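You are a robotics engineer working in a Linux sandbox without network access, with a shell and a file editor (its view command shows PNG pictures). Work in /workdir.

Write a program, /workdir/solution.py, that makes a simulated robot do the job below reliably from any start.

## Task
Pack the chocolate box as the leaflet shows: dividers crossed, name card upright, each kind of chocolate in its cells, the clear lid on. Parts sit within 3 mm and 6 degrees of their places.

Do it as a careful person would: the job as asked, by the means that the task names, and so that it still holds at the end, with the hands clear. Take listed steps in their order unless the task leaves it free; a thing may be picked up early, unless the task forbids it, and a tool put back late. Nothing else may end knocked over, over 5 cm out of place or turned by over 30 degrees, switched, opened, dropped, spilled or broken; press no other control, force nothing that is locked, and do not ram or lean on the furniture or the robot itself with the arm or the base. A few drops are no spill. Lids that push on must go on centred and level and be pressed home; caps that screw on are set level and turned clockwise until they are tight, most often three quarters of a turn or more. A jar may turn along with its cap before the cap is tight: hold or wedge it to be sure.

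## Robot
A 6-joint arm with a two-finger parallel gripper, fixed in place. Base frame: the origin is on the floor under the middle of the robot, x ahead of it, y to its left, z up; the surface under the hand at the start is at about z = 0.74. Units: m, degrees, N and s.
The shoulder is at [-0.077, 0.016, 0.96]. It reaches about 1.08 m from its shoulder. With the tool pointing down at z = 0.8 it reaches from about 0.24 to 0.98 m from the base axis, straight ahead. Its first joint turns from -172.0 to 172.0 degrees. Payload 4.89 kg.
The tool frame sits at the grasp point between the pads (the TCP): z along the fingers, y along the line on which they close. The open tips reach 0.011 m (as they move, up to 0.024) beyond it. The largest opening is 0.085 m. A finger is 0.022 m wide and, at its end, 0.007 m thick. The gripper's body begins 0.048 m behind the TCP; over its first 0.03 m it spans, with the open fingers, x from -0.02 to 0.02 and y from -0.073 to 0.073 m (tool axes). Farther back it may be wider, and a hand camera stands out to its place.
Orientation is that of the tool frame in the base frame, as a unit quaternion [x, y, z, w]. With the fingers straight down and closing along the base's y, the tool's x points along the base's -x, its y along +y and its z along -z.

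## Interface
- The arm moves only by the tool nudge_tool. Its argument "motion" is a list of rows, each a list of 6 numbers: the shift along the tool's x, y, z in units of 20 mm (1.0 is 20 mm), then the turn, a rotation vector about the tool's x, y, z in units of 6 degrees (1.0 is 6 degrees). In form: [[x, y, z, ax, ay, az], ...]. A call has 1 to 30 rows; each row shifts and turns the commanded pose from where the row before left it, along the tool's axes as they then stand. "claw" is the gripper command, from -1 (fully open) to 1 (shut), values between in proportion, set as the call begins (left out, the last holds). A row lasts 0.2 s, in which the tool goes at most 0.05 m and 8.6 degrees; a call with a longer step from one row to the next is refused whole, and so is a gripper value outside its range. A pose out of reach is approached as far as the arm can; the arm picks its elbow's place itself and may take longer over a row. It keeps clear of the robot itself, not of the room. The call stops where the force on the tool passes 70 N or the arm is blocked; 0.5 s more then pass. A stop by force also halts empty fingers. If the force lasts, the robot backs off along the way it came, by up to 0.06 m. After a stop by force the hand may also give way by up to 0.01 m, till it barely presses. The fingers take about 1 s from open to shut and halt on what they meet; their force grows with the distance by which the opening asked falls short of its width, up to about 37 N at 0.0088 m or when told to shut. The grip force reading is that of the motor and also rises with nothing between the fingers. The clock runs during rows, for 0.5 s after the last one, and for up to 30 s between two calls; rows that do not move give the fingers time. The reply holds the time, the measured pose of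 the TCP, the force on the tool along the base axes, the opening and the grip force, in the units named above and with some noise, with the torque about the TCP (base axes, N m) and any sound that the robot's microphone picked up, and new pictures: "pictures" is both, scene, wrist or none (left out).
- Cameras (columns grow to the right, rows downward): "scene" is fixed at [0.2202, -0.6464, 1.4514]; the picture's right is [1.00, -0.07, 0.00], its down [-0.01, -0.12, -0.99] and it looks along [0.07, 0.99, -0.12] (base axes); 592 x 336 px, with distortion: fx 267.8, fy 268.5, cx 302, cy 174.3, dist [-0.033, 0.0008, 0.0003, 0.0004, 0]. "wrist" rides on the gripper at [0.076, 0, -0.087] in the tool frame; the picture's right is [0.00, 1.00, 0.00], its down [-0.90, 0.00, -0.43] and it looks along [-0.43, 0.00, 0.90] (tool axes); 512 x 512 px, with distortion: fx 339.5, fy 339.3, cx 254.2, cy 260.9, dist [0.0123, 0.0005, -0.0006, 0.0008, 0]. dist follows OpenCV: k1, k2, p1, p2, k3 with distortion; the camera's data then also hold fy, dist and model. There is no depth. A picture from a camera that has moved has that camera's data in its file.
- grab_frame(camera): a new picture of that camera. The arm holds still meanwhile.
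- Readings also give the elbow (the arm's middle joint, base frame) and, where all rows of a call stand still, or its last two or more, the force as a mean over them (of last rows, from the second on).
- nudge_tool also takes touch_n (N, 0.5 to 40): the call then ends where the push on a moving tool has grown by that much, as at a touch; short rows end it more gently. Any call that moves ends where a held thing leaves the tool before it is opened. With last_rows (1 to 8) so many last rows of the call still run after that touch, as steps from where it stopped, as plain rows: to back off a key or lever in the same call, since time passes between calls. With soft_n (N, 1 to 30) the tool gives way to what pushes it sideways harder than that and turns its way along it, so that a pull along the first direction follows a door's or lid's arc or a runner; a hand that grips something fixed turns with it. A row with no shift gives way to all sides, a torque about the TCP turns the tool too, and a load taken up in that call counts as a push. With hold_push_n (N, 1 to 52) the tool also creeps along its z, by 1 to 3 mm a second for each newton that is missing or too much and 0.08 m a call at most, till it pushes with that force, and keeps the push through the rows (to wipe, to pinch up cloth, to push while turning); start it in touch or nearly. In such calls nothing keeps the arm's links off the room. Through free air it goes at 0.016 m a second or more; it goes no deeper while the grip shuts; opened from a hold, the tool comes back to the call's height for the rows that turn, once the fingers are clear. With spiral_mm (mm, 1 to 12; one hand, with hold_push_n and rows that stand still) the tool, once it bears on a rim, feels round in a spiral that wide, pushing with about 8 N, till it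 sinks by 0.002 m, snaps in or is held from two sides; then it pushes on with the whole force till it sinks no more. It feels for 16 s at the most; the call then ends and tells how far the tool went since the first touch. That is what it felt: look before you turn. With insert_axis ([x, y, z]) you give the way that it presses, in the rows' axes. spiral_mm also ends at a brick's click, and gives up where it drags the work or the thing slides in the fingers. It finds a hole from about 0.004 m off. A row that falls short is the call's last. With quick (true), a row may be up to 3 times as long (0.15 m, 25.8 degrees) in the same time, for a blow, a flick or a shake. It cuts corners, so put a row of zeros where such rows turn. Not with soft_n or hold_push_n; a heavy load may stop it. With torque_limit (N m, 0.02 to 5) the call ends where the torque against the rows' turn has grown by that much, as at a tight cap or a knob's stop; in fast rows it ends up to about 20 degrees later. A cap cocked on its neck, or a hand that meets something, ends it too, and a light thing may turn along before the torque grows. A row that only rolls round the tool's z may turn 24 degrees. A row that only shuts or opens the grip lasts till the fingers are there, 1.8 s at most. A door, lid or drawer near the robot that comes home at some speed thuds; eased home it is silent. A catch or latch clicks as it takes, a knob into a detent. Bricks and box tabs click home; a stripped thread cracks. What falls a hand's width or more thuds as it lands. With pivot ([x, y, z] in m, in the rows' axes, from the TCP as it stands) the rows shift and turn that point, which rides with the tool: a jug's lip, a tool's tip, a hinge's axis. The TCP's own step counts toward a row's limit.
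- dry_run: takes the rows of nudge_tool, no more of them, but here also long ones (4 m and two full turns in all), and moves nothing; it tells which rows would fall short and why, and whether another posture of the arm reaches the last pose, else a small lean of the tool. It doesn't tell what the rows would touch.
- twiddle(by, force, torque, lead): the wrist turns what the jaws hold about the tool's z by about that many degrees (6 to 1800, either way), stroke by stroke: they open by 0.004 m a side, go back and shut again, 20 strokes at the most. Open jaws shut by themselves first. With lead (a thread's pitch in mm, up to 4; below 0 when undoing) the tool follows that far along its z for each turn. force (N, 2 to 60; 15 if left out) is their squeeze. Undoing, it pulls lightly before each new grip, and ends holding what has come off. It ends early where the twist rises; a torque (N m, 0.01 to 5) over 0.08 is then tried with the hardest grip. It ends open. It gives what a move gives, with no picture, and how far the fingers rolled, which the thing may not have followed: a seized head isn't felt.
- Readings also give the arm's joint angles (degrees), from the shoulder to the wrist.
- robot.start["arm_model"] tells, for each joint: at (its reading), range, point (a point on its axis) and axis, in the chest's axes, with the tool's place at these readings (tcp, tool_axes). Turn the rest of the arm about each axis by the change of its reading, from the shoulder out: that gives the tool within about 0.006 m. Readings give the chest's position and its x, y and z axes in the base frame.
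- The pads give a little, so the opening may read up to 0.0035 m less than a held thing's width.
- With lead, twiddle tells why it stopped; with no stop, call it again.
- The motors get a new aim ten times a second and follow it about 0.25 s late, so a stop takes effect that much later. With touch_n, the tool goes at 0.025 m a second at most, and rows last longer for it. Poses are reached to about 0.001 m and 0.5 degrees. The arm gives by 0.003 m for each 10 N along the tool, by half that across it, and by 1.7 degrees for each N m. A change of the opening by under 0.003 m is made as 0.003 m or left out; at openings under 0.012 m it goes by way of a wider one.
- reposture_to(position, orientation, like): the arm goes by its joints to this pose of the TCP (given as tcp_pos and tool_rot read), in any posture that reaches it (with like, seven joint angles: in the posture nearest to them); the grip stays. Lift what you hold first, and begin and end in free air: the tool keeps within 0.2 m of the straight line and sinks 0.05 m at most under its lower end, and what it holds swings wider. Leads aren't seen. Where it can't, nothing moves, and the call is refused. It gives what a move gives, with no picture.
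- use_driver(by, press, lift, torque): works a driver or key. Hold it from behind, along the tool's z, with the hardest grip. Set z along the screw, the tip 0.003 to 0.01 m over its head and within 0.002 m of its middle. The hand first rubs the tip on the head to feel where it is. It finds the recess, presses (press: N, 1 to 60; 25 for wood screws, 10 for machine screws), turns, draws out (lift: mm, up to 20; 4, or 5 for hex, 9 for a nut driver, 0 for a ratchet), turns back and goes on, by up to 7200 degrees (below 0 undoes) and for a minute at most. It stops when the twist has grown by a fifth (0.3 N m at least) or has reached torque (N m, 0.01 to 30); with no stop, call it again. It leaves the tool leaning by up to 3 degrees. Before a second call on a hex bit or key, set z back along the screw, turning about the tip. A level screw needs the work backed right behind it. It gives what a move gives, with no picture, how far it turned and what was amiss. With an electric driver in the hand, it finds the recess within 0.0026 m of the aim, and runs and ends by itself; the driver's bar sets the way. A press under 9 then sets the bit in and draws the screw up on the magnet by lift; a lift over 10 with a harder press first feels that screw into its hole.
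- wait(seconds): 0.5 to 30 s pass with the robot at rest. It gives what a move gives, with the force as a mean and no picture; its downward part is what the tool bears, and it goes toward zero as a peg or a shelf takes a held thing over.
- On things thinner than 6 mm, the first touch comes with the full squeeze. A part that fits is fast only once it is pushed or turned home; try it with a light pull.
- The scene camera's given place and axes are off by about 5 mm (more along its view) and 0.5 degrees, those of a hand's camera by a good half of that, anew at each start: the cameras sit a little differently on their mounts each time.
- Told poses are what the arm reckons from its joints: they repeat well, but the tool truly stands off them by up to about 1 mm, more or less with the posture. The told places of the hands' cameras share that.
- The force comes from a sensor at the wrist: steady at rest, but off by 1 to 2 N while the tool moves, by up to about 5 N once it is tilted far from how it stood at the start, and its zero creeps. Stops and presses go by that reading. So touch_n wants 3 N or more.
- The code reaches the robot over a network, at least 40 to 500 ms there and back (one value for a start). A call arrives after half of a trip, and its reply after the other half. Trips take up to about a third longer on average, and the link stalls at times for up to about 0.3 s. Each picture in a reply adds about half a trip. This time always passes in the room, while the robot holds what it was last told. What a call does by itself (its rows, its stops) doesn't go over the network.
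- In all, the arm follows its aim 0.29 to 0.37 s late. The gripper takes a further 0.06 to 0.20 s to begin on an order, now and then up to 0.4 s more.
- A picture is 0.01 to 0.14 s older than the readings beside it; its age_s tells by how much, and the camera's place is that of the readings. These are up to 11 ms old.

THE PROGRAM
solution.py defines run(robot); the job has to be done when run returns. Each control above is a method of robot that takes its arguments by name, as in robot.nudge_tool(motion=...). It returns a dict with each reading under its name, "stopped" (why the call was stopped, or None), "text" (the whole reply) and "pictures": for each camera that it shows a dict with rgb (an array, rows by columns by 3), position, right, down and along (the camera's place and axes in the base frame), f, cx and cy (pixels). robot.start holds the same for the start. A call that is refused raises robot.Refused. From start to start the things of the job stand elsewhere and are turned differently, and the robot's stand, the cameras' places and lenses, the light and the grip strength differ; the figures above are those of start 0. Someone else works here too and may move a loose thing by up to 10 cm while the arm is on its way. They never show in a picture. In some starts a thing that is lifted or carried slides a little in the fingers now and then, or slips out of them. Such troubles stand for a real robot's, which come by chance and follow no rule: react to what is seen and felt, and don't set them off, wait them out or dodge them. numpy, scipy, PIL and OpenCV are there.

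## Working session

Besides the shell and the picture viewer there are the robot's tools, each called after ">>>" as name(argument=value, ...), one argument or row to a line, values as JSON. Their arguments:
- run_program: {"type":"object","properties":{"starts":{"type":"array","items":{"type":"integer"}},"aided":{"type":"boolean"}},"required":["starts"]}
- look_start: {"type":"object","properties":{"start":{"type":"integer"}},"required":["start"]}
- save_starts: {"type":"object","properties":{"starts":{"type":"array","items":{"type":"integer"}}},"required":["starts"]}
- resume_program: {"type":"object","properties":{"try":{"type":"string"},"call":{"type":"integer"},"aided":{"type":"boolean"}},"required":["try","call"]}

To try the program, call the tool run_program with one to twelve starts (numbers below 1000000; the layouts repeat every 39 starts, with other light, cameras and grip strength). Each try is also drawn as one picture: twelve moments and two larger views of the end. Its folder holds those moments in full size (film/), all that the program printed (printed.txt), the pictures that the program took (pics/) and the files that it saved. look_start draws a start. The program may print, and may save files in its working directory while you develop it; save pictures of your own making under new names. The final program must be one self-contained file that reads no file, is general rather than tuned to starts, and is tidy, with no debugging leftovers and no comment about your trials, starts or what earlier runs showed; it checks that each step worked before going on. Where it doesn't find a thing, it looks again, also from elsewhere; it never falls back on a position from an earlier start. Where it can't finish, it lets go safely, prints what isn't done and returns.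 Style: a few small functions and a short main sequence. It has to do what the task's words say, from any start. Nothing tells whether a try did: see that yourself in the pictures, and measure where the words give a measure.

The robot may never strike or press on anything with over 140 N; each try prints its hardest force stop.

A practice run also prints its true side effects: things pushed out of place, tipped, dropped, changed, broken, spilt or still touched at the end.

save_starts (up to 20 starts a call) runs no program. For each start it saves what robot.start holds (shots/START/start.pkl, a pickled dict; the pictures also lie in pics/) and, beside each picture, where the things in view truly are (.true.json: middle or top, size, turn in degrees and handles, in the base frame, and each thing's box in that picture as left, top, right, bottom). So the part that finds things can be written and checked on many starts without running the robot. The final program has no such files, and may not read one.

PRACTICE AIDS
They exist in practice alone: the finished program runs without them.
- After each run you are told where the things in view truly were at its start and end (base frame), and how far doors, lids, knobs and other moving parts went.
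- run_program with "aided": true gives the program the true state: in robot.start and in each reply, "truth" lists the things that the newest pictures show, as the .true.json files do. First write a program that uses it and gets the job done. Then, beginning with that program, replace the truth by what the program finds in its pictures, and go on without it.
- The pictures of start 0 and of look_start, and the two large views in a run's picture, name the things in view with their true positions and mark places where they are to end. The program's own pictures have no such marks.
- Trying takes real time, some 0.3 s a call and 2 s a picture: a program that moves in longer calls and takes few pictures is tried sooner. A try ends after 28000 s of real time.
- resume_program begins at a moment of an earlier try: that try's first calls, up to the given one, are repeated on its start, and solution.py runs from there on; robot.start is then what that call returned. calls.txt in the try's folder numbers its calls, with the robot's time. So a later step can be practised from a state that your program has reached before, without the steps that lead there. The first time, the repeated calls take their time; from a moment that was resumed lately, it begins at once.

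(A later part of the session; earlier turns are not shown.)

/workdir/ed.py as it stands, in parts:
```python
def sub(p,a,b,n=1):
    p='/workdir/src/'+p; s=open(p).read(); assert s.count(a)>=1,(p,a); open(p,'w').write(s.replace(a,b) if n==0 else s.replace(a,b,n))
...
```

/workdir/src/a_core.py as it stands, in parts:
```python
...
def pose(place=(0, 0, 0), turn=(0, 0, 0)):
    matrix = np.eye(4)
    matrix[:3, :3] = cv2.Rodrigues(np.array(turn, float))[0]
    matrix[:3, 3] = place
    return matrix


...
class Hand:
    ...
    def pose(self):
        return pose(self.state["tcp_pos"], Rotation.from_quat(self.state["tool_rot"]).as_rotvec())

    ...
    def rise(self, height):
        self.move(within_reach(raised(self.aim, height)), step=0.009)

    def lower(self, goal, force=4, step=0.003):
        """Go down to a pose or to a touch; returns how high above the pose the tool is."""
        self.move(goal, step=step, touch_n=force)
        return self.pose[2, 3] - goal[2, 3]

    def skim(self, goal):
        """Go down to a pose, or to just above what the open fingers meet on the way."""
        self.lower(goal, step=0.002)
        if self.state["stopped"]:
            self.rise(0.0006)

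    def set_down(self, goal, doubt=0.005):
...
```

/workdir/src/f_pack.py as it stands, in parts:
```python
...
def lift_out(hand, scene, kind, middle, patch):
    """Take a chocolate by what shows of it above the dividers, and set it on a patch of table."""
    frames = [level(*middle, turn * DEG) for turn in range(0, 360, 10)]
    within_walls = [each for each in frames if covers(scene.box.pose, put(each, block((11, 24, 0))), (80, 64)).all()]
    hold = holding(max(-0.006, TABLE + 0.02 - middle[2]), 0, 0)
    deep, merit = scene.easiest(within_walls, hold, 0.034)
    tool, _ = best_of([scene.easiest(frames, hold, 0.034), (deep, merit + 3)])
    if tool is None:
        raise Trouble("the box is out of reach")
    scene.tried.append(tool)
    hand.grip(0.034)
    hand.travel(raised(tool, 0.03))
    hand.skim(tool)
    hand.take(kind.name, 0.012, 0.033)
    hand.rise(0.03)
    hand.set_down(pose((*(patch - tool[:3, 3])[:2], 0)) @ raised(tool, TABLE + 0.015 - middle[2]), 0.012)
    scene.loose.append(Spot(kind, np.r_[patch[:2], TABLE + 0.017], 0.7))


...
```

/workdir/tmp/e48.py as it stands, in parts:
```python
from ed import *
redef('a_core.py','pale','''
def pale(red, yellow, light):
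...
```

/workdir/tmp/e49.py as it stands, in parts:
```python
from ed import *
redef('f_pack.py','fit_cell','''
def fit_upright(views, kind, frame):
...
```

```bash
cd /workdir && cat > tmp/e50.py <<'EOF'
from ed import *
sub('a_core.py', '''        self.lower(goal, step=0.002)
        if self.state["stopped"]:
            self.rise(0.0006)
''', '''        if self.lower(goal, step=0.002) > 0.0006 or self.state["stopped"]:
            self.rise(self.pose[2, 3] - self.aim[2, 3] + 0.0006)
''')
sub('f_pack.py', '(80, 64)).all()]', '(82, 66)).all()]')
sub('f_pack.py', '(deep, merit + 3)', '(deep, merit + 5)')
EOF
export PYTHONPATH=$PYTHONPATH:.:tmp; python tmp/e50.py; cat tmp/drop.py; ls tmp/d*.py; cat tmp/d1.py; cat build.py; cat src/y_main.py; cat src/e_scene.py
```

```text
import random, inspect as _insp
DROP = dict(part=0, sweet=0, lid=0, stop=None, late=False)
_rng = random.Random()
_take, _send = Hand.take, Hand.send
def _take2(self, name, least, most):
    _take(self, name, least, most)
    if not hasattr(self, 'seeded'): _rng.seed(round(self.robot.start['tcp_pos'][0] * 1e4) + DROP.get('seed', 0) + int(self.robot.start['pictures']['wrist']['f'] * 100)); self.seeded = True; self.drops = {}
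    by = [f.function for f in _insp.stack(0) if not f.function.startswith("_take")][0]; what = 'sweet' if 'choc' in name else 'lid' if 'lid' in name else 'part'
    self.fuse = None
    first = by in ('take_part', 'pick_chocolate', 'take_lid') and not {f.function for f in _insp.stack(0)} & {'move_aside', 'recover_lid'}
    if first and not getattr(self, 'dropped_last', False) and _rng.random() < DROP[what]:
        self.fuse = _rng.uniform(*DROP.get('span', (0.1, 1.0))); self.dropped_last = True
    elif first: self.dropped_last = False
def _send2(self, poses, **o):
    if getattr(self, 'fuse', None) is not None and self.held and len(poses) > 2 and norm((poses[-1] - poses[0])[:2, 3]) > 0.03:
        k = max(1, int(self.fuse * (len(poses) - 1))); self.fuse = None
        _send(self, poses[:k + 1]); w = self.width
        if DROP.get('tip') and self.width < .006:
            a = _rng.uniform(-1, 1) * DROP['tip'] / 6 / 5; self.state = self.robot.nudge_tool(motion=[[0, 0, 0, a, 0, 0]] * 5); self.aim = self.pose
        dbg('DROP at', P(self.aim))
        self.robot.nudge_tool(motion=[STILL] * 3, claw=float(1 - (w + .012) / .0425)); self.state = self.robot.nudge_tool(motion=[STILL] * 5, claw=1.0)
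        if k + 3 < len(poses) and not DROP.get('tip'): _send(self, poses[k:k + 3])
        return None
    return _send(self, poses, **o)
Hand.take, Hand.send = _take2, _send2
def TEST(robot):
    if DROP['stop'] == 'parts':
        global pack_chocolates, close_box
        pack_chocolates = close_box = lambda *a: None
    _run(robot)
tmp/d1.py
tmp/drop.py
DROP.update(part=.6, tip=20, stop='parts', seed=5)
def _take3(self, name, least, most):
    _take2(self, name, least, most)
    if self.fuse is not None and least < .005:
        self.fuse = None
        goal = pose((_rng.uniform(-.01, .01), _rng.uniform(-.01, .01), 0)) @ raised(self.aim, _rng.uniform(.015, .09))
        self.move(raised(self.aim, .012), goal @ tipped(_rng.uniform(-1, 1) * DROP['tip']), step=.01); w = self.width
        dbg('DROP at', P(self.aim))
        self.robot.nudge_tool(motion=[STILL] * 3, claw=float(1 - (w + .012) / .0425)); self.move(raised(self.aim, .03)) if False else None
        self.state = self.robot.nudge_tool(motion=[[0, 0, -.5, 0, 0, 0]] * 3); self.state = self.robot.nudge_tool(motion=[STILL] * 5, claw=1.0); self.aim = self.pose
        self.trail.append(self.aim[:3, 3])
Hand.take = _take3
import sys,glob
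parts=[open(f).read().strip() for f in sorted(glob.glob('src/[a-y]_*.py'))]
text='\n\n\n'.join(parts)+'\n'
if len(sys.argv)>1 and sys.argv[1]!='final':
    text+='\n\n'+open('src/zdev.py').read()
    for f in sys.argv[1:]:
        if f!='dev': text+='\n\n'+open(f).read()
open('solution.py','w').write(text)
compile(text,'solution.py','exec'); print(len(text.splitlines()),'lines')
# ---------------------------------------------------------------- the job

def free_hand(hand):
    """Put back what the fingers still hold, and rise clear."""
    try:
        if hand.held:
            hand.rise(0.03)
            hand.travel(within_reach(raised(hand.origin, 0.03)))
            hand.lower(hand.origin)
            hand.let_go()
    except Trouble:
        pass
    hand.move(within_reach(raised(hand.aim, max(CARRY - hand.aim[2, 3], 0))), step=0.01)


def persist(hand, tries, step, *things):
    """Do a step, taking it up afresh when it goes wrong."""
    for _ in range(tries):
        try:
            return step(hand, *things)
        except (Trouble, hand.robot.Refused) as trouble:
            print(f"Trying again: {trouble}")
            free_hand(hand)
    raise Defeat("too many tries failed")


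def run(robot):
    hand = Hand(robot)
    scene = Scene(hand.pose[:3, 3])
    steps = [("finding the box", 5, calibrate, scene.box), ("finding the parts", 5, scene.survey)]
    steps += [(part.name, 12, fit_part, scene, part) for part in scene.parts]
    steps += [("chocolates", 30, pack_chocolates, scene), ("lid", 8, close_box, scene)]
    try:
        while steps:
            persist(hand, *steps[0][1:])
            steps.pop(0)
        print("The box is packed.")
    except Defeat as defeat:
        print(f"Stopped, as {defeat}. Not done:", ", ".join(step[0] for step in steps))
# ---------------------------------------------------------------- what is on the table

class Scene:
    """What is known of the table, and what has been tried, so that a new look or grip differs from the last.

    `front` takes base points into a frame at the lid whose y points to the leaflets, and `depth` is how
    far that way things have been seen to lie; `on_table` are places known to be on the table top.
    """

    def __init__(self, start):
        self.parts = make_parts()
        self.cells = [Cell(row, column) for row in range(3) for column in range(4)]
        self.box = Thing("box", BOX, maroon, crimson, 0.015)
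        self.rack = Thing("rack", RACK, warm, warm, 0.016)
        self.lid = Thing("lid", LID, crimson, crimson, 0.04)
        self.table, self.front, self.depth, self.on_table = None, None, 0.0, [start]
        self.loose, self.visited, self.tried = [], [], []
        self.standpoints = cycle(((0, 0), (0.04, 9), (-0.07, -9), (0.04, -15), (-0.07, 15)))
        self.glances, self.rounds = cycle((0, 40, -40)), iter(range(70))
        self.note_taken()

    def note_taken(self):
        """Bring the looks of the rack and the box up to date when a part has moved over."""
        left, card = [part for part in self.parts if not part.trail], self.parts[-1]
        self.rack.shape = RACK + [put(each.slot, each.shape[0]) for each in left if not each.is_card]
        self.rack.screens = [put(card.slot, CARD_SCREEN)] * bool(left)
        self.box.screens = [put(card.place, CARD_SCREEN)] * (not left)

    def survey(self, hand):
        """Look over the whole table for the rack, the lid, the chocolates and free room."""
        hand.grip(0.085)
        middle = self.box.pose[:3, 3]
        views = survey(hand, middle, *next(self.standpoints))
        if self.front is None:
            self.find_front(hand, views)
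        self.table, spots = Chart(views, bare, middle, 0.5, 0.005), spot_chocolates(views, middle, 0.62)
        sure = [spot.place for spot in spots if stands_free(views, spot)] + [put(self.rack.pose, (0, 0.08, 0))]
        self.depth += max(self.behind(sure).max(), 0)
        self.note(spots, middle, 0.62)
        self.on_table += [spot.place for spot in self.loose if spot.score > 0.7]

    def find_front(self, hand, views):
        """Find the rack and the lid; the lid lies square to the table, between the box and the leaflets."""
        for thing in (self.lid, self.rack):
            frame, match = thing.search(views)
            thing.pose = frame if match > 0.3 else None
            seek(hand, thing)
            self.on_table += list(put(thing.pose, block((45, 70, 0))))
        self.lid.first, lid = self.lid.pose, self.lid.pose[:3, 3]
        back = sum((lid - other)[:2] / norm((lid - other)[:2]) for other in (AXIS, self.box.pose[:3, 3]))
        self.front = inv(max((self.lid.pose @ level(0, 0, 0, turn * np.pi / 2) for turn in range(4)),
                             key=lambda frame: frame[:2, 1] @ back))

    def behind(self, points):
        """How far points are behind everything that is known to lie in front of the leaflets."""
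        return put(self.front, points)[..., 1] - self.depth

    def note(self, spots, middle, well_seen):
        """Bring the list of loose chocolates up to date with the spots in new pictures of a place."""
        taken = ((self.box, (92, 76)), (self.rack, (50, 102)), (self.lid, (92, 76)))
        self.loose = [spot for spot in self.loose if norm((spot.place - middle)[:2]) > well_seen]
        for spot in spots:
            spot.score *= ramp(self.behind(spot.place), 0.14, 0.06)
            known = any(norm(spot.place - other.place) < 0.02 for other in self.loose)
            hidden = any(covers(thing.pose, spot.place, size) for thing, size in taken)
            if spot.score > 0.15 and not known and not hidden:
                self.loose.append(spot)

    def likeliest(self, kind):
        """The most promising spot of a kind and its promise, which falls with each visit to it."""
        promises = [(spot, spot.score * 0.7 ** self.visits(spot.place)) for spot in self.loose if spot.kind is kind]
        return best_of(promises + [(None, 0)])

    def visits(self, place):
        return sum(norm(place - other) < 0.025 for other in self.visited)

    def repeats(self, tool):
        """How often much the same grip has been tried."""
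        return sum(norm((tool - other)[:3, 3]) < 0.008 and abs(tool[:3, 1] @ other[:3, 1]) > 0.93
                   and tool[:3, 2] @ other[:3, 2] > 0.98 for other in self.tried)

    def standing(self):
        """The parts that are known to stand in the rack or in the box, with their poses."""
        return ([(part, self.rack.pose @ part.slot) for part in self.parts if not part.trail]
                + [(part, self.box.pose @ part.place) for part in self.parts if part.fitted])

    def beside(self, place):
        """The parts that stand in the rack right beside a place."""
        return [part for part in self.parts if not part.trail and covers(self.rack.pose @ part.slot, place, (80, 34))]

    def solids(self, place):
        """What the hand may meet on its way to a place: (pose, half length, half width, rounding, height) in mm."""
        box, lid = self.box.pose, self.lid.pose
        solids = [(self.rack.pose, 45, 97, 0, 14), (lid, 88, 72, 0, 37), (lid, 34, 11, 0, 54), (box, 88, 72, 0, 5)]
        solids += [(box @ level(x * MM, y * MM, 0), length, width, 0, 22.7)
                   for x, y, length, width in ((80, 0, 4, 68), (-80, 0, 4, 68), (0, 66, 84, 2), (0, -63, 84, 5))]
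        solids += [(frame, part.length / 2 / MM, 3, 0, part.height / MM) for part, frame in self.standing()]
        small = [(box @ cell.place, *((12.5, 12.5, 0) if cell.kind.square else (0, 0, 13.5)), 25)
                 for cell in self.cells if cell.filled]
        small += [(level(*spot.place[:2], TABLE), 0, 0, 18, 37) for spot in self.loose if spot.score > 0.3]
        solids += [solid for solid in small if norm((solid[0][:3, 3] - place)[:2]) > 0.018]
        if self.parts[-1].fitted and covers(self.box.pose, place, (84, 68)):
            behind_card = (box @ level(0, 0.091, 0), 79, 30, 0, 37)
            return [behind_card] + [solid for solid in solids if solid[0][2, 3] + solid[-1] * MM > TABLE + 0.023]
        return solids

    def clearance(self, points, place):
        """How far each point is from the things round a place."""
        gaps = []
        for frame, length, width, rounding, height in self.solids(place):
            local = put(inv(frame), points) / MM
            beyond = np.abs(local[..., :2]) - (length, width)
            aside = norm(np.maximum(beyond, 0), axis=-1) + np.minimum(beyond.max(-1), 0) - rounding
            gaps.append(np.maximum(aside, local[..., 2] - height))
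        return np.min(gaps, 0) * MM

    def overhang(self, points, place):
        """How far each point reaches behind the work, where the leaflets stand."""
        local = put(self.front, points)
        return np.maximum(local[..., 1] - 0.25 * local[..., 2] - max(put(self.front, place)[1] + 0.035, -0.03), 0)

    def easiest(self, frames, hold, width, load=None):
        """Of the tool's poses that have a held thing at one of these frames: the one with most room, and its merit."""
        tools = [tool for tool in (frame @ inv(hold) for frame in frames)
                 if tool[2, 2] < -np.cos(48.5 * DEG) and abs(tool[2, 1]) < 0.55 and reachable(tool)]
        if not tools:
            return None, -np.inf
        place = put(frames[0], MIDDLE[:3, 3])
        shape = hand_points(width) if load is None else np.vstack([hand_points(width), put(hold, load)])
        points = np.array([put(tool, shape) for tool in tools])
        room = (np.minimum(self.clearance(points, place).min(1), 0.006 if load is None else 0.03)
                - 0.3 * self.overhang(points, place).max(1) - np.maximum(TABLE - points[..., 2].min(1), 0))
        costs = [0.5 * roll_of(tool) + 10 * abs(tool[2, 1]) + 2 * self.repeats(tool) for tool in tools]
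        return best_of(zip(tools, room / MM - costs))

    def free_place(self, near):
        """A bare patch of table amid the things on it, well within reach."""
        share = self.table.around(0, 0.05) + self.table.around(0.05, 0.11)
        places = self.table.points.reshape(-1, 3)
        amid = Delaunay(np.array(self.on_table)[:, :2]).find_simplex(places[:, :2]) >= 0
        merit = (share.ravel() + 12 * np.minimum(self.clearance(places - (0, 0, 1), AXIS), 0.09)
                 - 3 * np.maximum(np.abs(norm((places - AXIS)[:, :2], axis=1) - 0.56) - 0.1, 0)
                 - 0.2 * norm(places - near, axis=1) - 5 * np.maximum(put(self.front, places)[:, 1] + 0.2, 0))
        return places[amid][merit[amid].argmax()]

    def clear_patch(self, hand, near):
        """A free place, chosen again after a look at it."""
        place = self.free_place(near)
        self.note(spot_chocolates([hand.look_at(place, 0.33)], place, 0.18), place, 0.1)
        return self.free_place(place)
```

```bash
cd /workdir && cat src/b_find.py src/c_parts.py src/g_lid.py
```

```text
# ---------------------------------------------------------------- box, rack and lid

BOX = [block((88.5, 72.5, 0), (88.5, 72.5, 5.3)), block((83.7, 67.7, 0), (83.7, 67.7, 22.7))]
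RACK = [block((45, 97, 0), (45, 97, 14))]
LOOP = np.array([(x, side * y, z) for x, y, *heights in ((5, 4.7, 37, 46.6), (26, 11, 37, 54), (34, 10, 40, 49))
                 for side in (-1, 1) for z in heights]) * MM
LID = [block((5, 72.3, 36.9), (5, 72.3, 37.2)), block((6, 7.5, 37), (6, 7.5, 51.5)), LOOP, LOOP * (-1, 1, 1)]


class Thing:
    """A large thing on the table, known by its colour and outline."""

    def __init__(self, name, shape, colour, edge, height):
        self.name, self.shape, self.colour, self.edge, self.height = name, shape, colour, edge, height
        self.pose, self.first, self.moved, self.screens, self.trail = None, None, 0.0, [], []

    def fit(self, views, guess, stray=0.01, reaches=(20, 10, 5, 3)):
        return fit_level(views, self.shape, self.edge, guess, stray, reaches=reaches, screens=self.screens)

    def track(self, view):
        """Correct the pose a little from a close picture; tells whether the thing is still there."""
        frame, match = self.fit([view], self.pose, 0.0007, (6, 3, 3))
        if match > 0.6:
            self.pose = frame
        return match > 0.6

    def search(self, views):
        """The likeliest pose in these pictures, and how well it fits."""
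        middle = np.mean([view.on_plane(view.lens[:2, 2], TABLE + self.height)[0] for view in views], 0)
        span = 0.6 if len(views) > 1 else min(1.25 * norm(middle - views[0].camera[:3, 3]), 0.6)
        turns = np.arange(-180, 180, 5) * DEG if self.pose is None else yaw_of(self.pose) + np.arange(-90, 90, 5) * DEG
        guess, score = Chart(views, self.colour, middle, span).best(self.shape, turns)
        guesses = [guess] + [guess @ level(0, 0, 0, np.pi / 2)] * (self.pose is None)
        frame, match = best_of(self.fit(views, each) for each in guesses)
        return frame, min(match, 1.6 * score)

    def update(self, views, least=0.55):
        """Follow the thing to where these pictures show it; tells whether they do."""
        found = [(None, 0) if self.pose is None else self.fit(views, self.pose, 0.003, (12, 6, 3, 3))]
        if found[0][1] < 0.8:
            found.append(self.search(views))
        frame, match = best_of(found)
        if match >= least:
            self.moved = np.inf if self.pose is None else norm((frame - self.pose)[:3, 3])
            self.pose = frame
        return match >= least


def look_about(hand):
    """Pictures all round from where the hand is."""
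    place = np.r_[hand.aim[:2, 3], TABLE + 0.38]
    for turn in (0, 55, 105, -55, -105):
        hand.travel(within_reach(tool_pose(place, bearing(place) + turn * DEG, -22 * DEG)))
        yield hand.look()


def close_view(hand, thing):
    view = hand.look_at(thing.pose[:3, 3], 0.25)
    if not thing.update([view]):
        raise Trouble(f"the {thing.name} is not where it seemed to be")
    return view


def seek(hand, thing):
    """Look where a thing was last seen, then from higher up, then all round; returns a picture of it."""
    for height in (0.25, 0.42) if thing.pose is not None else ():
        view = hand.look_at(thing.pose[:3, 3], height)
        if thing.update([view]):
            return view if height < 0.3 and thing.moved < 0.02 else close_view(hand, thing)
    sightings = []
    for view in look_about(hand):
        frame, match = thing.search([view])
        if in_range(frame[:3, 3]):
            sightings.append((match, frame[:3, 3]))
            if match > 0.7:
                break
    for _, place in sorted(sightings, key=lambda each: -each[0])[:3]:
        if thing.update([hand.look_at(place, 0.42)]):
            return close_view(hand, thing)
    raise Trouble(f"the {thing.name} is not to be seen")


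def survey(hand, middle, farther, aside):
    """Six pictures of the table round a place, from standpoints shifted outward and by some degrees aside."""
    views = []
    for radius, lean, turns in ((0.53, 7, (26, 0, -28)), (0.75, -12, (-26, -4, 20))):
        for way in bearing(middle) + (np.array(turns) + aside) * DEG:
            hand.travel(tool_pose(put(level(*AXIS[:2], TABLE, way), (radius + farther, 0, 0.36)), way, lean * DEG))
            views.append(hand.look())
    return views


def front_score(views, box):
    """How much more gold lettering the front wall shows than the back wall."""
    x, z = np.meshgrid(np.linspace(-0.03, 0.03, 60), np.linspace(0.009, 0.019, 8))
    scores = []
    for side in (-1, 1):
        view = max(views, key=lambda each: side * put(inv(box), each.camera[:3, 3])[1])
        red, yellow, _ = tones(view.sample(view.pixels(put(box, np.stack([x, x * 0 + side * 0.0677, z], -1)))))
        scores.append(np.percentile(yellow - red, 85))
    return scores[0] - scores[1]


def calibrate(hand, box):
    """Look at the box from four sides, to learn how the camera sits and which wall is the front."""
    seek(hand, box)
    views = []
    sides = ((0.19, 20, 0.03), (0.24, 34, -0.05), (0.3, 8, 0.08), (0.22, 34, 0))
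    for quarter, (height, slant, aside) in enumerate(sides):
        heading = yaw_of(box.pose) + quarter * np.pi / 2
        middle = bearing(box.pose[:3, 3]) - 11 * DEG
        heading = middle + np.clip(wrap(heading - middle), -150 * DEG, 150 * DEG)
        place = put(level(*box.pose[:3, 3], heading), (0, aside, 0))
        views.append(hand.look_at(place, height, heading, slant * DEG))

    def place(numbers, view):
        view.mount = pose(numbers[3:6], numbers[6:])
        return box.pose @ level(numbers[0], numbers[1], 0, numbers[2])

    spread = [0.01, 0.01, 0.1] + [0.003] * 3 + [0.35 * DEG] * 3
    numbers, _ = fit(views, box.shape, box.edge, place, spread, (20, 10, 5, 3, 3), box.screens)
    frame = [place(numbers, view) for view in views][0]
    matches = [fit([view], box.shape, box.edge, lambda *_: frame, [1], (3,), box.screens)[1] for view in views]
    front = front_score(views, frame)
    if min(matches) < 0.6 or abs(front) < 0.05:
        raise Trouble("the pictures of the box disagree")
    hand.mount, box.pose = views[0].mount, frame @ level(0, 0, 0, 0 if front > 0 else np.pi)
# ---------------------------------------------------------------- dividers and card

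FLOOR = 0.005
THICKNESS = (0.001, 0.0045)
CARD_SCREEN = block((81, 3, 10), (81, 5, 34))
SIDESTEPS = ((0, 0), (0, 0.8), (0, -0.8), (1.2, 0), (-1.2, 0), (0, 1.6), (0, -1.6), (1.2, 0.8), (-1.2, -0.8),
             (1.2, -0.8), (-1.2, 0.8), (2.4, 0), (-2.4, 0))


class Part:
    """A divider or the card: its frame is at the middle of its lower edge, with x along it.

    `marks` are its notches, or the berries printed on the card; `rest` is where it last stood or lay,
    and `trail` where it was last carried.
    """

    def __init__(self, name, length, height, marks, slot, place):
        self.name, self.length, self.height = name, length * MM, height * MM
        self.is_card, self.marks = name == "name card", np.array(marks) * MM
        self.colour, self.edge = (paper, ivory) if self.is_card else (gold, gold)
        self.shape = [block((length / 2 - 3, 1.5, 0), (length / 2, 1.5, 4), (length / 2, 1.5, height))]
        self.middle = pose((0, 0, self.height / 2))
        self.slot = level(0, slot * MM, 0.008)
        self.place = level(place[0] * MM, place[1] * MM, FLOOR, place[2] * DEG)
        self.rest, self.trail, self.fitted = None, [], False


def make_parts():
    long = ("long divider", 159, 16, [(x, 0, 12.5) for x in (-40, 0, 40)])
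    short = ("short divider", 118, 16, [(x, 0, 3.5) for x in (-20, 20)])
    card = ("name card", 158, 32, [(x, 0, 22.5) for x in (-63.5, 63.5)])
    return [Part(*long, -80, (0, 16, 0)), Part(*long, -48, (0, -24, 0)), Part(*short, -16, (0, -4, 90)),
            Part(*short, 16, (-40, -4, 90)), Part(*short, 48, (40, -4, 90)), Part(*card, 80, (0, 62.3, 0))]


def way_home(part, box, hold):
    """The tool's pose that puts a held part in its place; a divider may go in either way round."""
    return box @ part.place @ inv(hold) if part.is_card else handiest(box @ part.place, hold)


def choose_hold(part, frame, box):
    """How to hold a part so that both its slot in the rack and its place are within reach."""
    options = []
    for lean in np.array([0, -8, 8, -16, 16, -24, 24]) * DEG:
        for turn in (0, np.pi):
            hold = holding(part.height - 0.008 + 0.008 * abs(np.sin(lean)), turn, lean)
            ends = [raised(frame @ inv(hold), 0.04), way_home(part, box, hold)]
            if all(map(reachable, ends)):
                options.append((20 * abs(lean) + max(map(roll_of, ends)), hold))
    if not options:
        raise Trouble(f"the {part.name} is out of reach")
    return min(options, key=lambda each: each[0])[1]


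def fit_hold(view, part, hold):
    """How a part sits between the fingers, and how well that fits the picture."""
    spread = (0.006, 0.0005, 0.004, 0.4 * DEG)
    (x, y, _, yaw), match = fit([view], part.shape, part.edge, lambda n, _: view.tool @ hold @ level(*n),
                                spread, (24, 4, 3))
    return hold @ level(x, y, 0, yaw), match


def fit_slot(view, part, frame):
    """Where a part stands in the rack, in whose slots it may lean."""
    def leaning(angle):
        turn = pose((0, 0, 0.008), (angle, 0, 0)) @ pose((0, 0, -0.008))
        return fit_level([view], [put(turn, part.shape[0])], part.edge, frame)

    return best_of(leaning(angle * DEG) for angle in (0, -4, 4, -8, 8))


def take_part(hand, scene, part, frame):
    """Lift a standing part by its upper edge; returns its pose in the tool's frame."""
    hold = choose_hold(part, frame, scene.box.pose)
    part.rest, part.trail = frame, [frame[:3, 3]]
    hand.grip(0.018)
    for height in (0.04, 0.022):
        hand.travel(raised(frame @ inv(hold), height))
        frame, match = fit_slot(hand.look(), part, frame)
        if match < 0.5:
            raise Trouble(f"the {part.name} is not where it stood")
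    if hand.lower(frame @ inv(hold), 6, 0.004) > 0.003:
        raise Trouble(f"the fingers met something at the {part.name}")
    hand.take(part.name, *THICKNESS)
    hold[[0, 2], 3] = (inv(hand.pose) @ frame)[[0, 2], 3]
    part.trail = hand.trail
    scene.note_taken()
    hand.rise(0.03)
    return hold


def hover(hand, box, goal):
    """Go to a pose given in the box's frame, following the box if it has moved; returns a picture from there."""
    for _ in range(3):
        hand.travel(within_reach(box.pose @ goal))
        view = hand.look()
        if box.track(view):
            return view
        seek(hand, box)
    raise Trouble("the box is hard to see")


def press_home(hand, part, box):
    """Press on a part's upper edge with the shut fingers."""
    hand.grip(0)
    tool = handiest(box.pose @ part.place, holding(part.height, 0, 0))
    hand.travel(raised(tool, 0.015))
    high = hand.lower(raised(tool, -0.002), 6, 0.0015) - 0.002
    hand.rise(0.03)
    if high > 0.002:
        raise Trouble(f"the {part.name} stands too high")


def insert(hand, part, box, hold):
    """Lower a held part into its slots, trying a little to the sides if it meets something."""
    for along, across in SIDESTEPS:
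        view = hover(hand, box, raised(inv(box.pose) @ way_home(part, box.pose, hold), 0.026))
        hold, match = fit_hold(view, part, hold)
        if match < 0.4:
            raise Trouble(f"the {part.name} has turned in the fingers")
        home = way_home(part, box.pose, hold @ level(along * MM, across * MM, 0))
        hand.move(raised(home, 0.02), step=0.004)
        high = hand.lower(raised(home, -0.003), 6, 0.0015) - 0.003
        if high < 0.005:
            hand.let_go()
            return press_home(hand, part, box) if high > 0.0012 else None
        hand.move(raised(home, 0.026), step=0.006)
    raise Trouble(f"the {part.name} does not go into its slots")


def in_place(view, part, box):
    """Whether a picture shows the part's upper edge where it belongs."""
    half, top = part.length / 2 / MM, part.height / MM
    upper, rest = block((half, 1.5, top - 6), (half, 1.5, top)), block((half + 6, 1.5, 0), (half + 6, 1.5, top - 3))
    shift, match = fit([view], [upper], part.edge, lambda n, _: box.pose @ part.place @ level(*n),
                       (0.002, MM, MM), (5, 3), [rest])
    return match > 0.65 and norm(shift * (0.4, 1, 1)) < 0.003


def fit_part(hand, scene, part):
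    hand.grip(0.085)
    seek(hand, scene.rack)
    frame = recover(hand, scene, part) if part.trail else scene.rack.pose @ part.slot
    insert(hand, part, scene.box, take_part(hand, scene, part, frame))
    hand.grip(0.085)
    if not in_place(seek(hand, scene.box), part, scene.box):
        raise Trouble(f"the {part.name} is not in its place")
    part.rest, part.fitted = scene.box.pose @ part.place, True
# ---------------------------------------------------------------- the lid

LID_SEAT = 0.005


def plan_lid(scene, goal):
    """The best grip on the lid's bow, by its knot or by its ends, for taking it to a goal: (hold, width)."""
    options = []
    for turn, width in ((0, 0.016), (np.pi, 0.016), (np.pi / 2, 0.068), (-np.pi / 2, 0.068)):
        for lean in np.arange(-32, 33, 8) * DEG:
            hold = holding(0.039 + 0.011 * abs(np.sin(lean)), turn, lean, width)
            ends = [raised(scene.lid.pose @ inv(hold), 0.03), raised(handiest(goal, hold), 0.03)]
            overhang = scene.overhang(put(ends[0], hand_points(width)), scene.lid.pose[:3, 3]).max()
            if all(map(reachable, ends)):
                cost = 12 * abs(lean) + 40 * overhang + 20 * width + 0.5 * max(map(roll_of, ends))
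                options.append(((hold, width), -cost))
    if not options:
        raise Trouble("the lid is out of reach")
    return best_of(options)[0]


def take_lid(hand, scene, goal):
    """Lift the lid by its bow; returns its pose in the tool's frame."""
    lid = scene.lid
    hold, width = plan_lid(scene, goal)
    hand.grip(width + 0.012)
    for height in (0.06, 0.025):
        hand.travel(within_reach(raised(lid.pose @ inv(hold), height)))
        lid.pose, match = lid.fit([hand.look()], lid.pose, 0.002, (10, 5, 3))
        if match < 0.5:
            raise Trouble("the lid has moved")
    if hand.lower(lid.pose @ inv(hold), 5) > 0.005:
        raise Trouble("the fingers met something at the lid")
    hand.take("lid's bow", width - 0.005, width + 0.005)
    lid.trail, hold = hand.trail, inv(hand.pose) @ lid.pose
    hand.rise(0.05)
    view = hand.look()
    return inv(view.tool) @ lid.fit([view], view.tool @ hold, 0.002, (10, 5, 3))[0]


def put_lid_on(hand, scene, hold):
    """Lower the lid over the box, trying a little to the sides if it meets a wall, and press it home."""
    box = scene.box
    home = handiest(raised(box.pose, LID_SEAT), hold) @ hold
    hand.travel(within_reach(raised(home @ inv(hold), 0.045)))
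    seen, match = box.fit([hand.look()], box.pose, 0.0007, (6, 3, 3))
    if match < 0.45 or norm((seen - box.pose)[:3, 3]) > 0.005:
        raise Trouble("the box has moved")
    for x, y in ((0, 0), (1.5, 0), (-1.5, 0), (0, 1.5), (0, -1.5)):
        tool = home @ level(x * MM, y * MM, 0) @ inv(hold)
        hand.move(raised(tool, 0.034), step=0.005)
        if hand.lower(raised(tool, -0.003), 6, 0.002) < 0.009:
            hand.press(20)
            return hand.let_go(0.012)
        hand.move(raised(tool, 0.034), step=0.005)
    raise Trouble("the lid does not go down")


def lid_is_on(hand, scene):
    """Whether the ribbon lies level and square over the box, at the height of a lid that is home."""
    hand.grip(0.085)
    home = raised(scene.box.pose, LID_SEAT)
    place = raised(home, 0.04)[:3, 3]
    views = [hand.look_at(place, 0.2, bearing(place) + turn * DEG, 32 * DEG) for turn in (-70, 0, 70)]
    frame, match = fit_free(views, LID, scarlet, home)
    misses = put(inv(home) @ frame, LID[0]) - LID[0]
    return match > 0.55 and np.abs(misses[:, 2]).max() < 0.002 and np.abs(misses[:, :2]).max() < 0.005


def recover_lid(hand, scene):
    """Find the lid after a failed try; if it lies on the box or against it, put it back where it was at first."""
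    lid = scene.lid
    guesses = [raised(tipped(roll), height) for height in (0, 0.025) for roll in (0, -12, 12)]
    lid.pose, _ = find_fallen(hand, scene, lid, (scarlet, scarlet, [LID], 0.05), guesses)
    if lid.pose[2, 3] > TABLE + 0.003:
        hand.set_down(handiest(lid.first, take_lid(hand, scene, lid.first)), 0.008)
        lid.pose = lid.first
    lid.pose, lid.trail = level(*lid.pose[:2, 3], TABLE, yaw_of(lid.pose)), []


def close_box(hand, scene):
    if scene.lid.trail:
        recover_lid(hand, scene)
    pack_chocolates(hand, scene)
    seek(hand, scene.lid)
    put_lid_on(hand, scene, take_lid(hand, scene, raised(scene.box.pose, LID_SEAT)))
    if not lid_is_on(hand, scene):
        raise Trouble("the lid is not on")
```

```bash
cd /workdir && echo "DROP.update(sweet=.22, lid=.4, span=(.55,1.0), seed=11)" > tmp/d2.py && python build.py tmp/drop.py tmp/d2.py && cat src/zdev.py
```

```text
1858 lines
import pickle, sys, time
_meta = []
def r3(x, k=1000, n=1): return np.round(np.array(x) * k, n).tolist()
def P(f): return f"{r3(f[:3,3])} yaw {yaw_of(f)/DEG:.2f} tilt {np.degrees(np.arccos(np.clip(f[2,2],-1,1))):.1f}"
_log = open('dev.txt', 'w')
def dbg(*a): print(*a, file=_log, flush=True)
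_calls = [0]
class _Robot:
    def __init__(s, r): s.r = r; s.start = r.start; s.Refused = r.Refused
    def __getattr__(s, n):
        def f(**k):
            out = getattr(s.r, n)(**k); _calls[0] += 1
            if out.get('stopped') or 'touch_n' in k or 'claw' in k or 'hold_push_n' in k or 'sound' in out.get('text',''):
                dbg(f"   #{_calls[0]} {n} { {a:(round(b,3) if isinstance(b,float) else b) for a,b in k.items() if a!='motion'} } tcp {out.get('tcp_pos')} F {out.get('contact_force')} w {out.get('width')} g {out.get('grasp_force')} STOP {out.get('stopped')}", [l for l in out['text'].splitlines() if 'sound' in l])
            return out
        return f
_look = Hand.look
def _look2(self):
    v = _look(self); v.n = _calls[0]
    pic = {k: x for k, x in self.state['pictures']['wrist'].items() if k != 'rgb'}
    _meta.append(dict(n=v.n, pic=pic, mount=self.mount, tool=v.tool, width=v.width, by=sys._getframe(1).f_code.co_name, truth=self.state.get('truth')))
    pickle.dump(_meta, open('meta.pkl', 'wb'))
    dbg(f"  look #{v.n} by {_meta[-1]['by']} t={self.state['time_s']}")
    return v
Hand.look = _look2
def _trace(name, owner=None):
    f = getattr(owner, name) if owner else globals()[name]
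    def show(x):
        if isinstance(x, np.ndarray): return P(x) if x.shape == (4, 4) else str(r3(x, 1, 4))[:150] if x.ndim < 2 else '#'
        if isinstance(x, (tuple, list)): return '(' + ', '.join(show(y) for y in x[:14]) + ')'
        if isinstance(x, (float, np.floating)): return f'{x:.4f}'
        if hasattr(x, 'name'): return x.name + (' ' + P(x.pose) if getattr(x, 'pose', None) is not None else '')
        return str(x)[:60] if isinstance(x, (str, int, bool, np.bool_, type(None))) else '.'
    def g(*a, **k):
        t = time.process_time()
        try: out = f(*a, **k)
        except Trouble as e: dbg(f' {name} TROUBLE {e}'); raise
        dbg(f' {name}{show(a)} -> {show(out)} [{time.process_time()-t:.1f}s]'); return out
    if owner: setattr(owner, name, g)
    else: globals()[name] = g
_run = run
def run(robot):
    for n in 'calibrate front_score seek fit_slot fit_hold insert take_part in_place inspect lie_of plan_direct plan_regrip pick_chocolate set_in_cell find_part find_fallen plan_rescue topple drag_clear push_off take_fallen set_up stand_aside mark_score recover recover_lid put_lid_on review clear_stray lift_out centre_in_cell find_on_top find_stray fit_upright middle_of press_home lid_is_on plan_lid take_lid close_box free_hand fit_part move_aside'.split():
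        if n in globals(): _trace(n)
    _trace('lower', Hand); _trace('track', Thing); _trace('fit', Thing)
    (globals().get('TEST') or _run)(_Robot(robot))
```

>>> run_program(
  starts=[212,62,69,84,97,108],
)

```text
start 212: the program ran to its end; ended at 1469 s after 701 calls; force stops 0; side effects: none; picture: runs/045_start212/film.png
truly, at the start (base frame, m): chocolate box middle [0.442, 0.433, 0.751], turned -154.0 degrees; long divider middle [0.278, 0.612, 0.756], turned -59.0 degrees; long divider middle [0.306, 0.628, 0.756], turned -59.0 degrees; short divider middle [0.333, 0.644, 0.756], turned -59.0 degrees; short divider middle [0.361, 0.661, 0.756], turned -59.0 degrees; short divider middle [0.388, 0.677, 0.756], turned -59.0 degrees; name card middle [0.416, 0.693, 0.764], turned -59.0 degrees; dark chocolate middle [0.766, 0.314, 0.764], turned -145.0 degrees; dark chocolate middle [0.7, 0.521, 0.754], turned -129.0 degrees; dark chocolate middle [0.797, 0.27, 0.758], turned -128.0 degrees; dark chocolate middle [0.752, 0.175, 0.754], turned -168.0 degrees; milk chocolate middle [0.933, 0.33, 0.751], turned -30.0 degrees; milk chocolate middle [0.847, 0.228, 0.751], turned -48.0 degrees; milk chocolate middle [0.848, 0.407, 0.751], turned -101.0 degrees; milk chocolate middle [0.568, 0.299, 0.751], turned -85.0 degrees; pink chocolate middle [0.655, 0.407, 0.762], turned 140.0 degrees
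truly, at the end (base frame, m): chocolate box middle [0.443, 0.432, 0.751], turned -154.0 degrees; long divider middle [0.45, 0.418, 0.753], turned -154.0 degrees; long divider middle [0.432, 0.454, 0.753], turned -154.0 degrees; short divider middle [0.477, 0.453, 0.753], turned -64.0 degrees; short divider middle [0.406, 0.418, 0.753], turned -64.0 degrees; name card middle [0.471, 0.377, 0.761], turned -154.0 degrees; dark chocolate middle [0.514, 0.427, 0.759], turned -58.0 degrees; dark chocolate middle [0.46, 0.443, 0.759], turned -42.0 degrees; dark chocolate middle [0.37, 0.445, 0.759], turned -55.0 degrees; dark chocolate middle [0.423, 0.426, 0.759], turned -143.0 degrees; milk chocolate middle [0.441, 0.48, 0.756], turned -64.0 degrees; milk chocolate middle [0.495, 0.461, 0.756], turned 26.0 degrees; milk chocolate middle [0.387, 0.409, 0.756], turned -154.0 degrees; milk chocolate middle [0.441, 0.392, 0.756], turned 26.0 degrees; pink chocolate middle [0.406, 0.372, 0.757], turned -134.0 degrees; pink chocolate middle [0.478, 0.497, 0.757], turned -51.0 degrees
Trying again: it slipped out of the fingers
Trying again: it slipped out of the fingers
Trying again: it slipped out of the fingers
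Trying again: it slipped out of the fingers
Trying again: it slipped out of the fingers
The box is packed.

start 62: the program ran to its end; ended at 2349 s after 1094 calls; force stops 0; side effects: none; picture: runs/045_start62/film.png
truly, at the start (base frame, m): chocolate box middle [0.309, 0.666, 0.751], turned -2.0 degrees; long divider middle [0.128, 0.585, 0.756], turned 28.0 degrees; long divider middle [0.113, 0.613, 0.756], turned 28.0 degrees; short divider middle [0.098, 0.642, 0.756], turned 28.0 degrees; short divider middle [0.084, 0.67, 0.756], turned 28.0 degrees; short divider middle [0.069, 0.698, 0.756], turned 28.0 degrees; name card middle [0.054, 0.727, 0.764], turned 28.0 degrees; dark chocolate middle [0.69, 0.762, 0.754], turned -144.0 degrees; dark chocolate middle [0.408, 0.538, 0.754], turned -47.0 degrees; dark chocolate middle [0.627, 0.831, 0.754], turned 69.0 degrees; dark chocolate middle [0.514, 0.439, 0.754], turned 166.0 degrees; milk chocolate middle [0.319, 0.508, 0.751], turned 113.0 degrees; milk chocolate middle [0.47, 0.854, 0.751], turned 174.0 degrees; milk chocolate middle [0.621, 0.5, 0.751], turned -133.0 degrees; milk chocolate middle [0.458, 0.469, 0.751], turned -48.0 degrees; pink chocolate middle [0.743, 0.676, 0.752], turned -53.0 degrees
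truly, at the end (base frame, m): chocolate box middle [0.309, 0.666, 0.751], turned -1.0 degrees; long divider middle [0.31, 0.683, 0.753], turned -1.0 degrees; long divider middle [0.308, 0.643, 0.753], turned -1.0 degrees; short divider middle [0.309, 0.663, 0.753], turned 87.0 degrees; short divider middle [0.269, 0.664, 0.753], turned 89.0 degrees; short divider middle [0.349, 0.662, 0.753], turned 88.0 degrees; name card middle [0.31, 0.729, 0.761], turned -1.0 degrees; dark chocolate middle [0.289, 0.663, 0.759], turned -100.0 degrees; dark chocolate middle [0.25, 0.703, 0.759], turned -19.0 degrees; dark chocolate middle [0.329, 0.661, 0.759], turned 25.0 degrees; dark chocolate middle [0.514, 0.439, 0.754], turned 166.0 degrees; milk chocolate middle [0.288, 0.624, 0.756], turned 179.0 degrees; milk chocolate middle [0.369, 0.662, 0.756], turned 177.0 degrees; milk chocolate middle [0.33, 0.704, 0.756], turned -93.0 degrees; milk chocolate middle [0.249, 0.664, 0.756], turned -1.0 degrees; pink chocolate middle [0.248, 0.624, 0.757], turned -22.0 degrees
Trying again: it slipped out of the fingers
Trying again: it slipped out of the fingers
Trying again: it slipped out of the fingers
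Trying again: no white chocolate is to be seen
Trying again: no white chocolate is to be seen
Trying again: no white chocolate is to be seen
Trying again: no white chocolate is to be seen
Trying again: no white chocolate is to be seen
Trying again: no white chocolate is to be seen
Trying again: no white chocolate is to be seen
Trying again: no white chocolate is to be seen
Trying again: no white chocolate is to be seen
Trying again: no white chocolate is to be seen
Trying again: no white chocolate is to be seen
Trying again: no white chocolate is to be seen
Trying again: no white chocolate is to be seen
Trying again: no white chocolate is to be seen
Trying again: no white chocolate is to be seen
Trying again: no white chocolate is to be seen
Trying again: no white chocolate is to be seen
Trying again: no white chocolate is to be seen
Trying again: no white chocolate is to be seen
Trying again: no white chocolate is to be seen
Trying again: no white chocolate is to be seen
Trying again: no white chocolate is to be seen
Trying again: no white chocolate is to be seen
Trying again: no white chocolate is to be seen
Trying again: no white chocolate is to be seen
Trying again: no white chocolate is to be seen
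Trying again: no white chocolate is to be seen
Stopped, as too many tries failed. Not done: chocolates, lid

start 69: the program ran to its end; ended at 2434 s after 1091 calls; force stops 0; side effects: none; picture: runs/045_start69/film.png
truly, at the start (base frame, m): chocolate box middle [0.42, 0.604, 0.751], turned 0.0 degrees; long divider middle [0.195, 0.425, 0.756], turned -4.0 degrees; long divider middle [0.197, 0.457, 0.756], turned -4.0 degrees; short divider middle [0.199, 0.489, 0.756], turned -4.0 degrees; short divider middle [0.201, 0.52, 0.756], turned -4.0 degrees; short divider middle [0.203, 0.552, 0.756], turned -4.0 degrees; name card middle [0.205, 0.584, 0.764], turned -4.0 degrees; dark chocolate middle [0.676, 0.461, 0.754], turned -55.0 degrees; dark chocolate middle [0.429, 0.402, 0.754], turned -14.0 degrees; dark chocolate middle [0.577, 0.404, 0.754], turned 89.0 degrees; dark chocolate middle [0.83, 0.501, 0.754], turned 9.0 degrees; milk chocolate middle [0.282, 0.673, 0.751], turned 108.0 degrees; milk chocolate middle [0.489, 0.488, 0.751], turned 85.0 degrees; milk chocolate middle [0.736, 0.616, 0.761], turned -89.0 degrees; milk chocolate middle [0.78, 0.734, 0.751], turned 147.0 degrees; pink chocolate middle [0.347, 0.462, 0.752], turned 130.0 degrees
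truly, at the end (base frame, m): chocolate box middle [0.424, 0.607, 0.751], turned 1.0 degrees; long divider middle [0.424, 0.623, 0.753], turned 1.0 degrees; long divider middle [0.424, 0.583, 0.753], turned 1.0 degrees; short divider middle [0.424, 0.603, 0.753], turned 91.0 degrees; short divider middle [0.384, 0.603, 0.753], turned -89.0 degrees; short divider middle [0.464, 0.604, 0.753], turned 90.0 degrees; name card middle [0.423, 0.669, 0.761], turned 1.0 degrees; dark chocolate middle [0.484, 0.564, 0.759], turned 64.0 degrees; dark chocolate middle [0.444, 0.603, 0.759], turned -44.0 degrees; dark chocolate middle [0.362, 0.642, 0.759], turned 137.0 degrees; dark chocolate middle [0.403, 0.603, 0.759], turned 69.0 degrees; milk chocolate middle [0.363, 0.602, 0.756], turned -178.0 degrees; milk chocolate middle [0.443, 0.644, 0.756], turned -179.0 degrees; milk chocolate middle [0.404, 0.564, 0.756], turned 2.0 degrees; milk chocolate middle [0.484, 0.603, 0.756], turned 92.0 degrees; pink chocolate middle [0.364, 0.564, 0.757], turned 88.0 degrees
Trying again: it slipped out of the fingers
Trying again: it slipped out of the fingers
Trying again: it slipped out of the fingers
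Trying again: it slipped out of the fingers
Trying again: it slipped out of the fingers
Trying again: it slipped out of the fingers
Trying again: it slipped out of the fingers
Trying again: it slipped out of the fingers
Trying again: it slipped out of the fingers
Trying again: it slipped out of the fingers
Trying again: it slipped out of the fingers
The box is packed.

start 84: the program ran to its end; ended at 1534 s after 729 calls; force stops 0; side effects: none; picture: runs/045_start84/film.png
truly, at the start (base frame, m): chocolate box middle [0.328, 0.602, 0.751], turned 5.0 degrees; long divider middle [0.064, 0.592, 0.756], turned -16.0 degrees; long divider middle [0.073, 0.622, 0.756], turned -16.0 degrees; short divider middle [0.082, 0.653, 0.756], turned -16.0 degrees; short divider middle [0.091, 0.684, 0.756], turned -16.0 degrees; short divider middle [0.1, 0.714, 0.756], turned -16.0 degrees; name card middle [0.109, 0.745, 0.764], turned -16.0 degrees; dark chocolate middle [0.457, 0.459, 0.754], turned -46.0 degrees; dark chocolate middle [0.53, 0.543, 0.764], turned -23.0 degrees; dark chocolate middle [0.478, 0.356, 0.754], turned 100.0 degrees; milk chocolate middle [0.601, 0.746, 0.751], turned 47.0 degrees; milk chocolate middle [0.602, 0.607, 0.761], turned 28.0 degrees; milk chocolate middle [0.683, 0.611, 0.752], turned 138.0 degrees; milk chocolate middle [0.71, 0.699, 0.751], turned 115.0 degrees; pink chocolate middle [0.376, 0.465, 0.752], turned 104.0 degrees; pink chocolate middle [0.466, 0.484, 0.753], turned -7.0 degrees
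truly, at the end (base frame, m): chocolate box middle [0.327, 0.603, 0.751], turned 4.0 degrees; long divider middle [0.326, 0.619, 0.753], turned -176.0 degrees; long divider middle [0.329, 0.58, 0.753], turned -176.0 degrees; short divider middle [0.327, 0.599, 0.753], turned -86.0 degrees; short divider middle [0.287, 0.596, 0.753], turned -86.0 degrees; short divider middle [0.368, 0.602, 0.753], turned -87.0 degrees; name card middle [0.323, 0.665, 0.761], turned 4.0 degrees; dark chocolate middle [0.266, 0.632, 0.759], turned -36.0 degrees; dark chocolate middle [0.308, 0.597, 0.759], turned -134.0 degrees; dark chocolate middle [0.391, 0.564, 0.759], turned -60.0 degrees; dark chocolate middle [0.347, 0.6, 0.759], turned 73.0 degrees; milk chocolate middle [0.344, 0.641, 0.756], turned 92.0 degrees; milk chocolate middle [0.311, 0.558, 0.756], turned 95.0 degrees; milk chocolate middle [0.269, 0.594, 0.756], turned 95.0 degrees; milk chocolate middle [0.387, 0.603, 0.756], turned -175.0 degrees; pink chocolate middle [0.384, 0.643, 0.757], turned 157.0 degrees
Trying again: no dark chocolate is where one seemed to be
Trying again: it slipped out of the fingers
Trying again: it slipped out of the fingers
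Trying again: it slipped out of the fingers
The box is packed.

start 97: the program ran to its end; ended at 2804 s after 1275 calls; force stops 0; side effects: none; picture: runs/045_start97/film.png
truly, at the start (base frame, m): chocolate box middle [0.375, 0.657, 0.751], turned 5.0 degrees; long divider middle [0.213, 0.459, 0.756], turned 23.0 degrees; long divider middle [0.201, 0.489, 0.756], turned 23.0 degrees; short divider middle [0.188, 0.518, 0.756], turned 23.0 degrees; short divider middle [0.176, 0.547, 0.756], turned 23.0 degrees; short divider middle [0.163, 0.577, 0.756], turned 23.0 degrees; name card middle [0.15, 0.606, 0.764], turned 23.0 degrees; dark chocolate middle [0.383, 0.447, 0.754], turned 118.0 degrees; dark chocolate middle [0.554, 0.795, 0.754], turned 60.0 degrees; dark chocolate middle [0.637, 0.801, 0.754], turned -129.0 degrees; milk chocolate middle [0.766, 0.639, 0.751], turned 11.0 degrees; milk chocolate middle [0.604, 0.544, 0.752], turned -167.0 degrees; milk chocolate middle [0.527, 0.688, 0.761], turned -46.0 degrees; milk chocolate middle [0.696, 0.805, 0.751], turned -122.0 degrees; pink chocolate middle [0.416, 0.508, 0.752], turned 77.0 degrees; pink chocolate middle [0.577, 0.485, 0.752], turned 23.0 degrees
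truly, at the end (base frame, m): chocolate box middle [0.374, 0.657, 0.751], turned 6.0 degrees; long divider middle [0.373, 0.673, 0.753], turned 6.0 degrees; long divider middle [0.376, 0.632, 0.753], turned 6.0 degrees; short divider middle [0.375, 0.653, 0.753], turned 96.0 degrees; short divider middle [0.335, 0.648, 0.753], turned 95.0 degrees; name card middle [0.369, 0.719, 0.761], turned 6.0 degrees; dark chocolate middle [0.491, 0.461, 0.754], turned 169.0 degrees; milk chocolate middle [0.358, 0.611, 0.756], turned -84.0 degrees; pink chocolate middle [0.319, 0.606, 0.757], turned 57.0 degrees; clear lid middle [0.369, 0.829, 0.767], turned 0.0 degrees; divider holder middle [0.182, 0.533, 0.746], turned 23.0 degrees
Trying again: it slipped out of the fingers
Trying again: it slipped out of the fingers
Trying again: it slipped out of the fingers
Trying again: it slipped out of the fingers
Trying again: it slipped out of the fingers
Trying again: it slipped out of the fingers
Trying again: it slipped out of the fingers
Trying again: the dark chocolate is not between the fingers
Trying again: it slipped out of the fingers
Trying again: it slipped out of the fingers
Trying again: it slipped out of the fingers
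Trying again: no dark chocolate is where one seemed to be
Stopped, as too many tries failed. Not done: lid

start 108: the program ran to its end; ended at 1525 s after 748 calls; force stops 0; side effects: none; picture: runs/045_start108/film.png
truly, at the start (base frame, m): chocolate box middle [0.42, 0.604, 0.751], turned 0.0 degrees; long divider middle [0.195, 0.425, 0.756], turned -4.0 degrees; long divider middle [0.197, 0.457, 0.756], turned -4.0 degrees; short divider middle [0.199, 0.489, 0.756], turned -4.0 degrees; short divider middle [0.201, 0.52, 0.756], turned -4.0 degrees; short divider middle [0.203, 0.552, 0.756], turned -4.0 degrees; name card middle [0.205, 0.584, 0.764], turned -4.0 degrees; dark chocolate middle [0.676, 0.461, 0.754], turned -55.0 degrees; dark chocolate middle [0.429, 0.402, 0.754], turned -14.0 degrees; dark chocolate middle [0.577, 0.404, 0.754], turned 89.0 degrees; dark chocolate middle [0.83, 0.501, 0.754], turned 9.0 degrees; milk chocolate middle [0.282, 0.673, 0.751], turned 108.0 degrees; milk chocolate middle [0.489, 0.488, 0.751], turned 85.0 degrees; milk chocolate middle [0.736, 0.616, 0.761], turned -89.0 degrees; milk chocolate middle [0.78, 0.734, 0.751], turned 147.0 degrees; pink chocolate middle [0.347, 0.462, 0.752], turned 130.0 degrees
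truly, at the end (base frame, m): chocolate box middle [0.423, 0.605, 0.751], turned 0.0 degrees; long divider middle [0.423, 0.621, 0.753], turned 0.0 degrees; long divider middle [0.423, 0.582, 0.753], turned 0.0 degrees; short divider middle [0.423, 0.601, 0.753], turned 90.0 degrees; short divider middle [0.383, 0.602, 0.753], turned 90.0 degrees; short divider middle [0.463, 0.601, 0.753], turned 90.0 degrees; name card middle [0.423, 0.667, 0.761], turned 0.0 degrees; dark chocolate middle [0.402, 0.602, 0.759], turned 7.0 degrees; dark chocolate middle [0.442, 0.602, 0.759], turned -46.0 degrees; dark chocolate middle [0.362, 0.642, 0.759], turned 136.0 degrees; dark chocolate middle [0.483, 0.562, 0.759], turned 63.0 degrees; milk chocolate middle [0.362, 0.602, 0.756], turned 179.0 degrees; milk chocolate middle [0.443, 0.642, 0.756], turned 180.0 degrees; milk chocolate middle [0.402, 0.562, 0.756], turned 1.0 degrees; milk chocolate middle [0.483, 0.602, 0.756], turned 90.0 degrees; pink chocolate middle [0.482, 0.641, 0.757], turned 173.0 degrees
Trying again: it slipped out of the fingers
Trying again: no white chocolate is where one seemed to be
Trying again: it slipped out of the fingers
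Trying again: it slipped out of the fingers
Trying again: it slipped out of the fingers
The box is packed.
```

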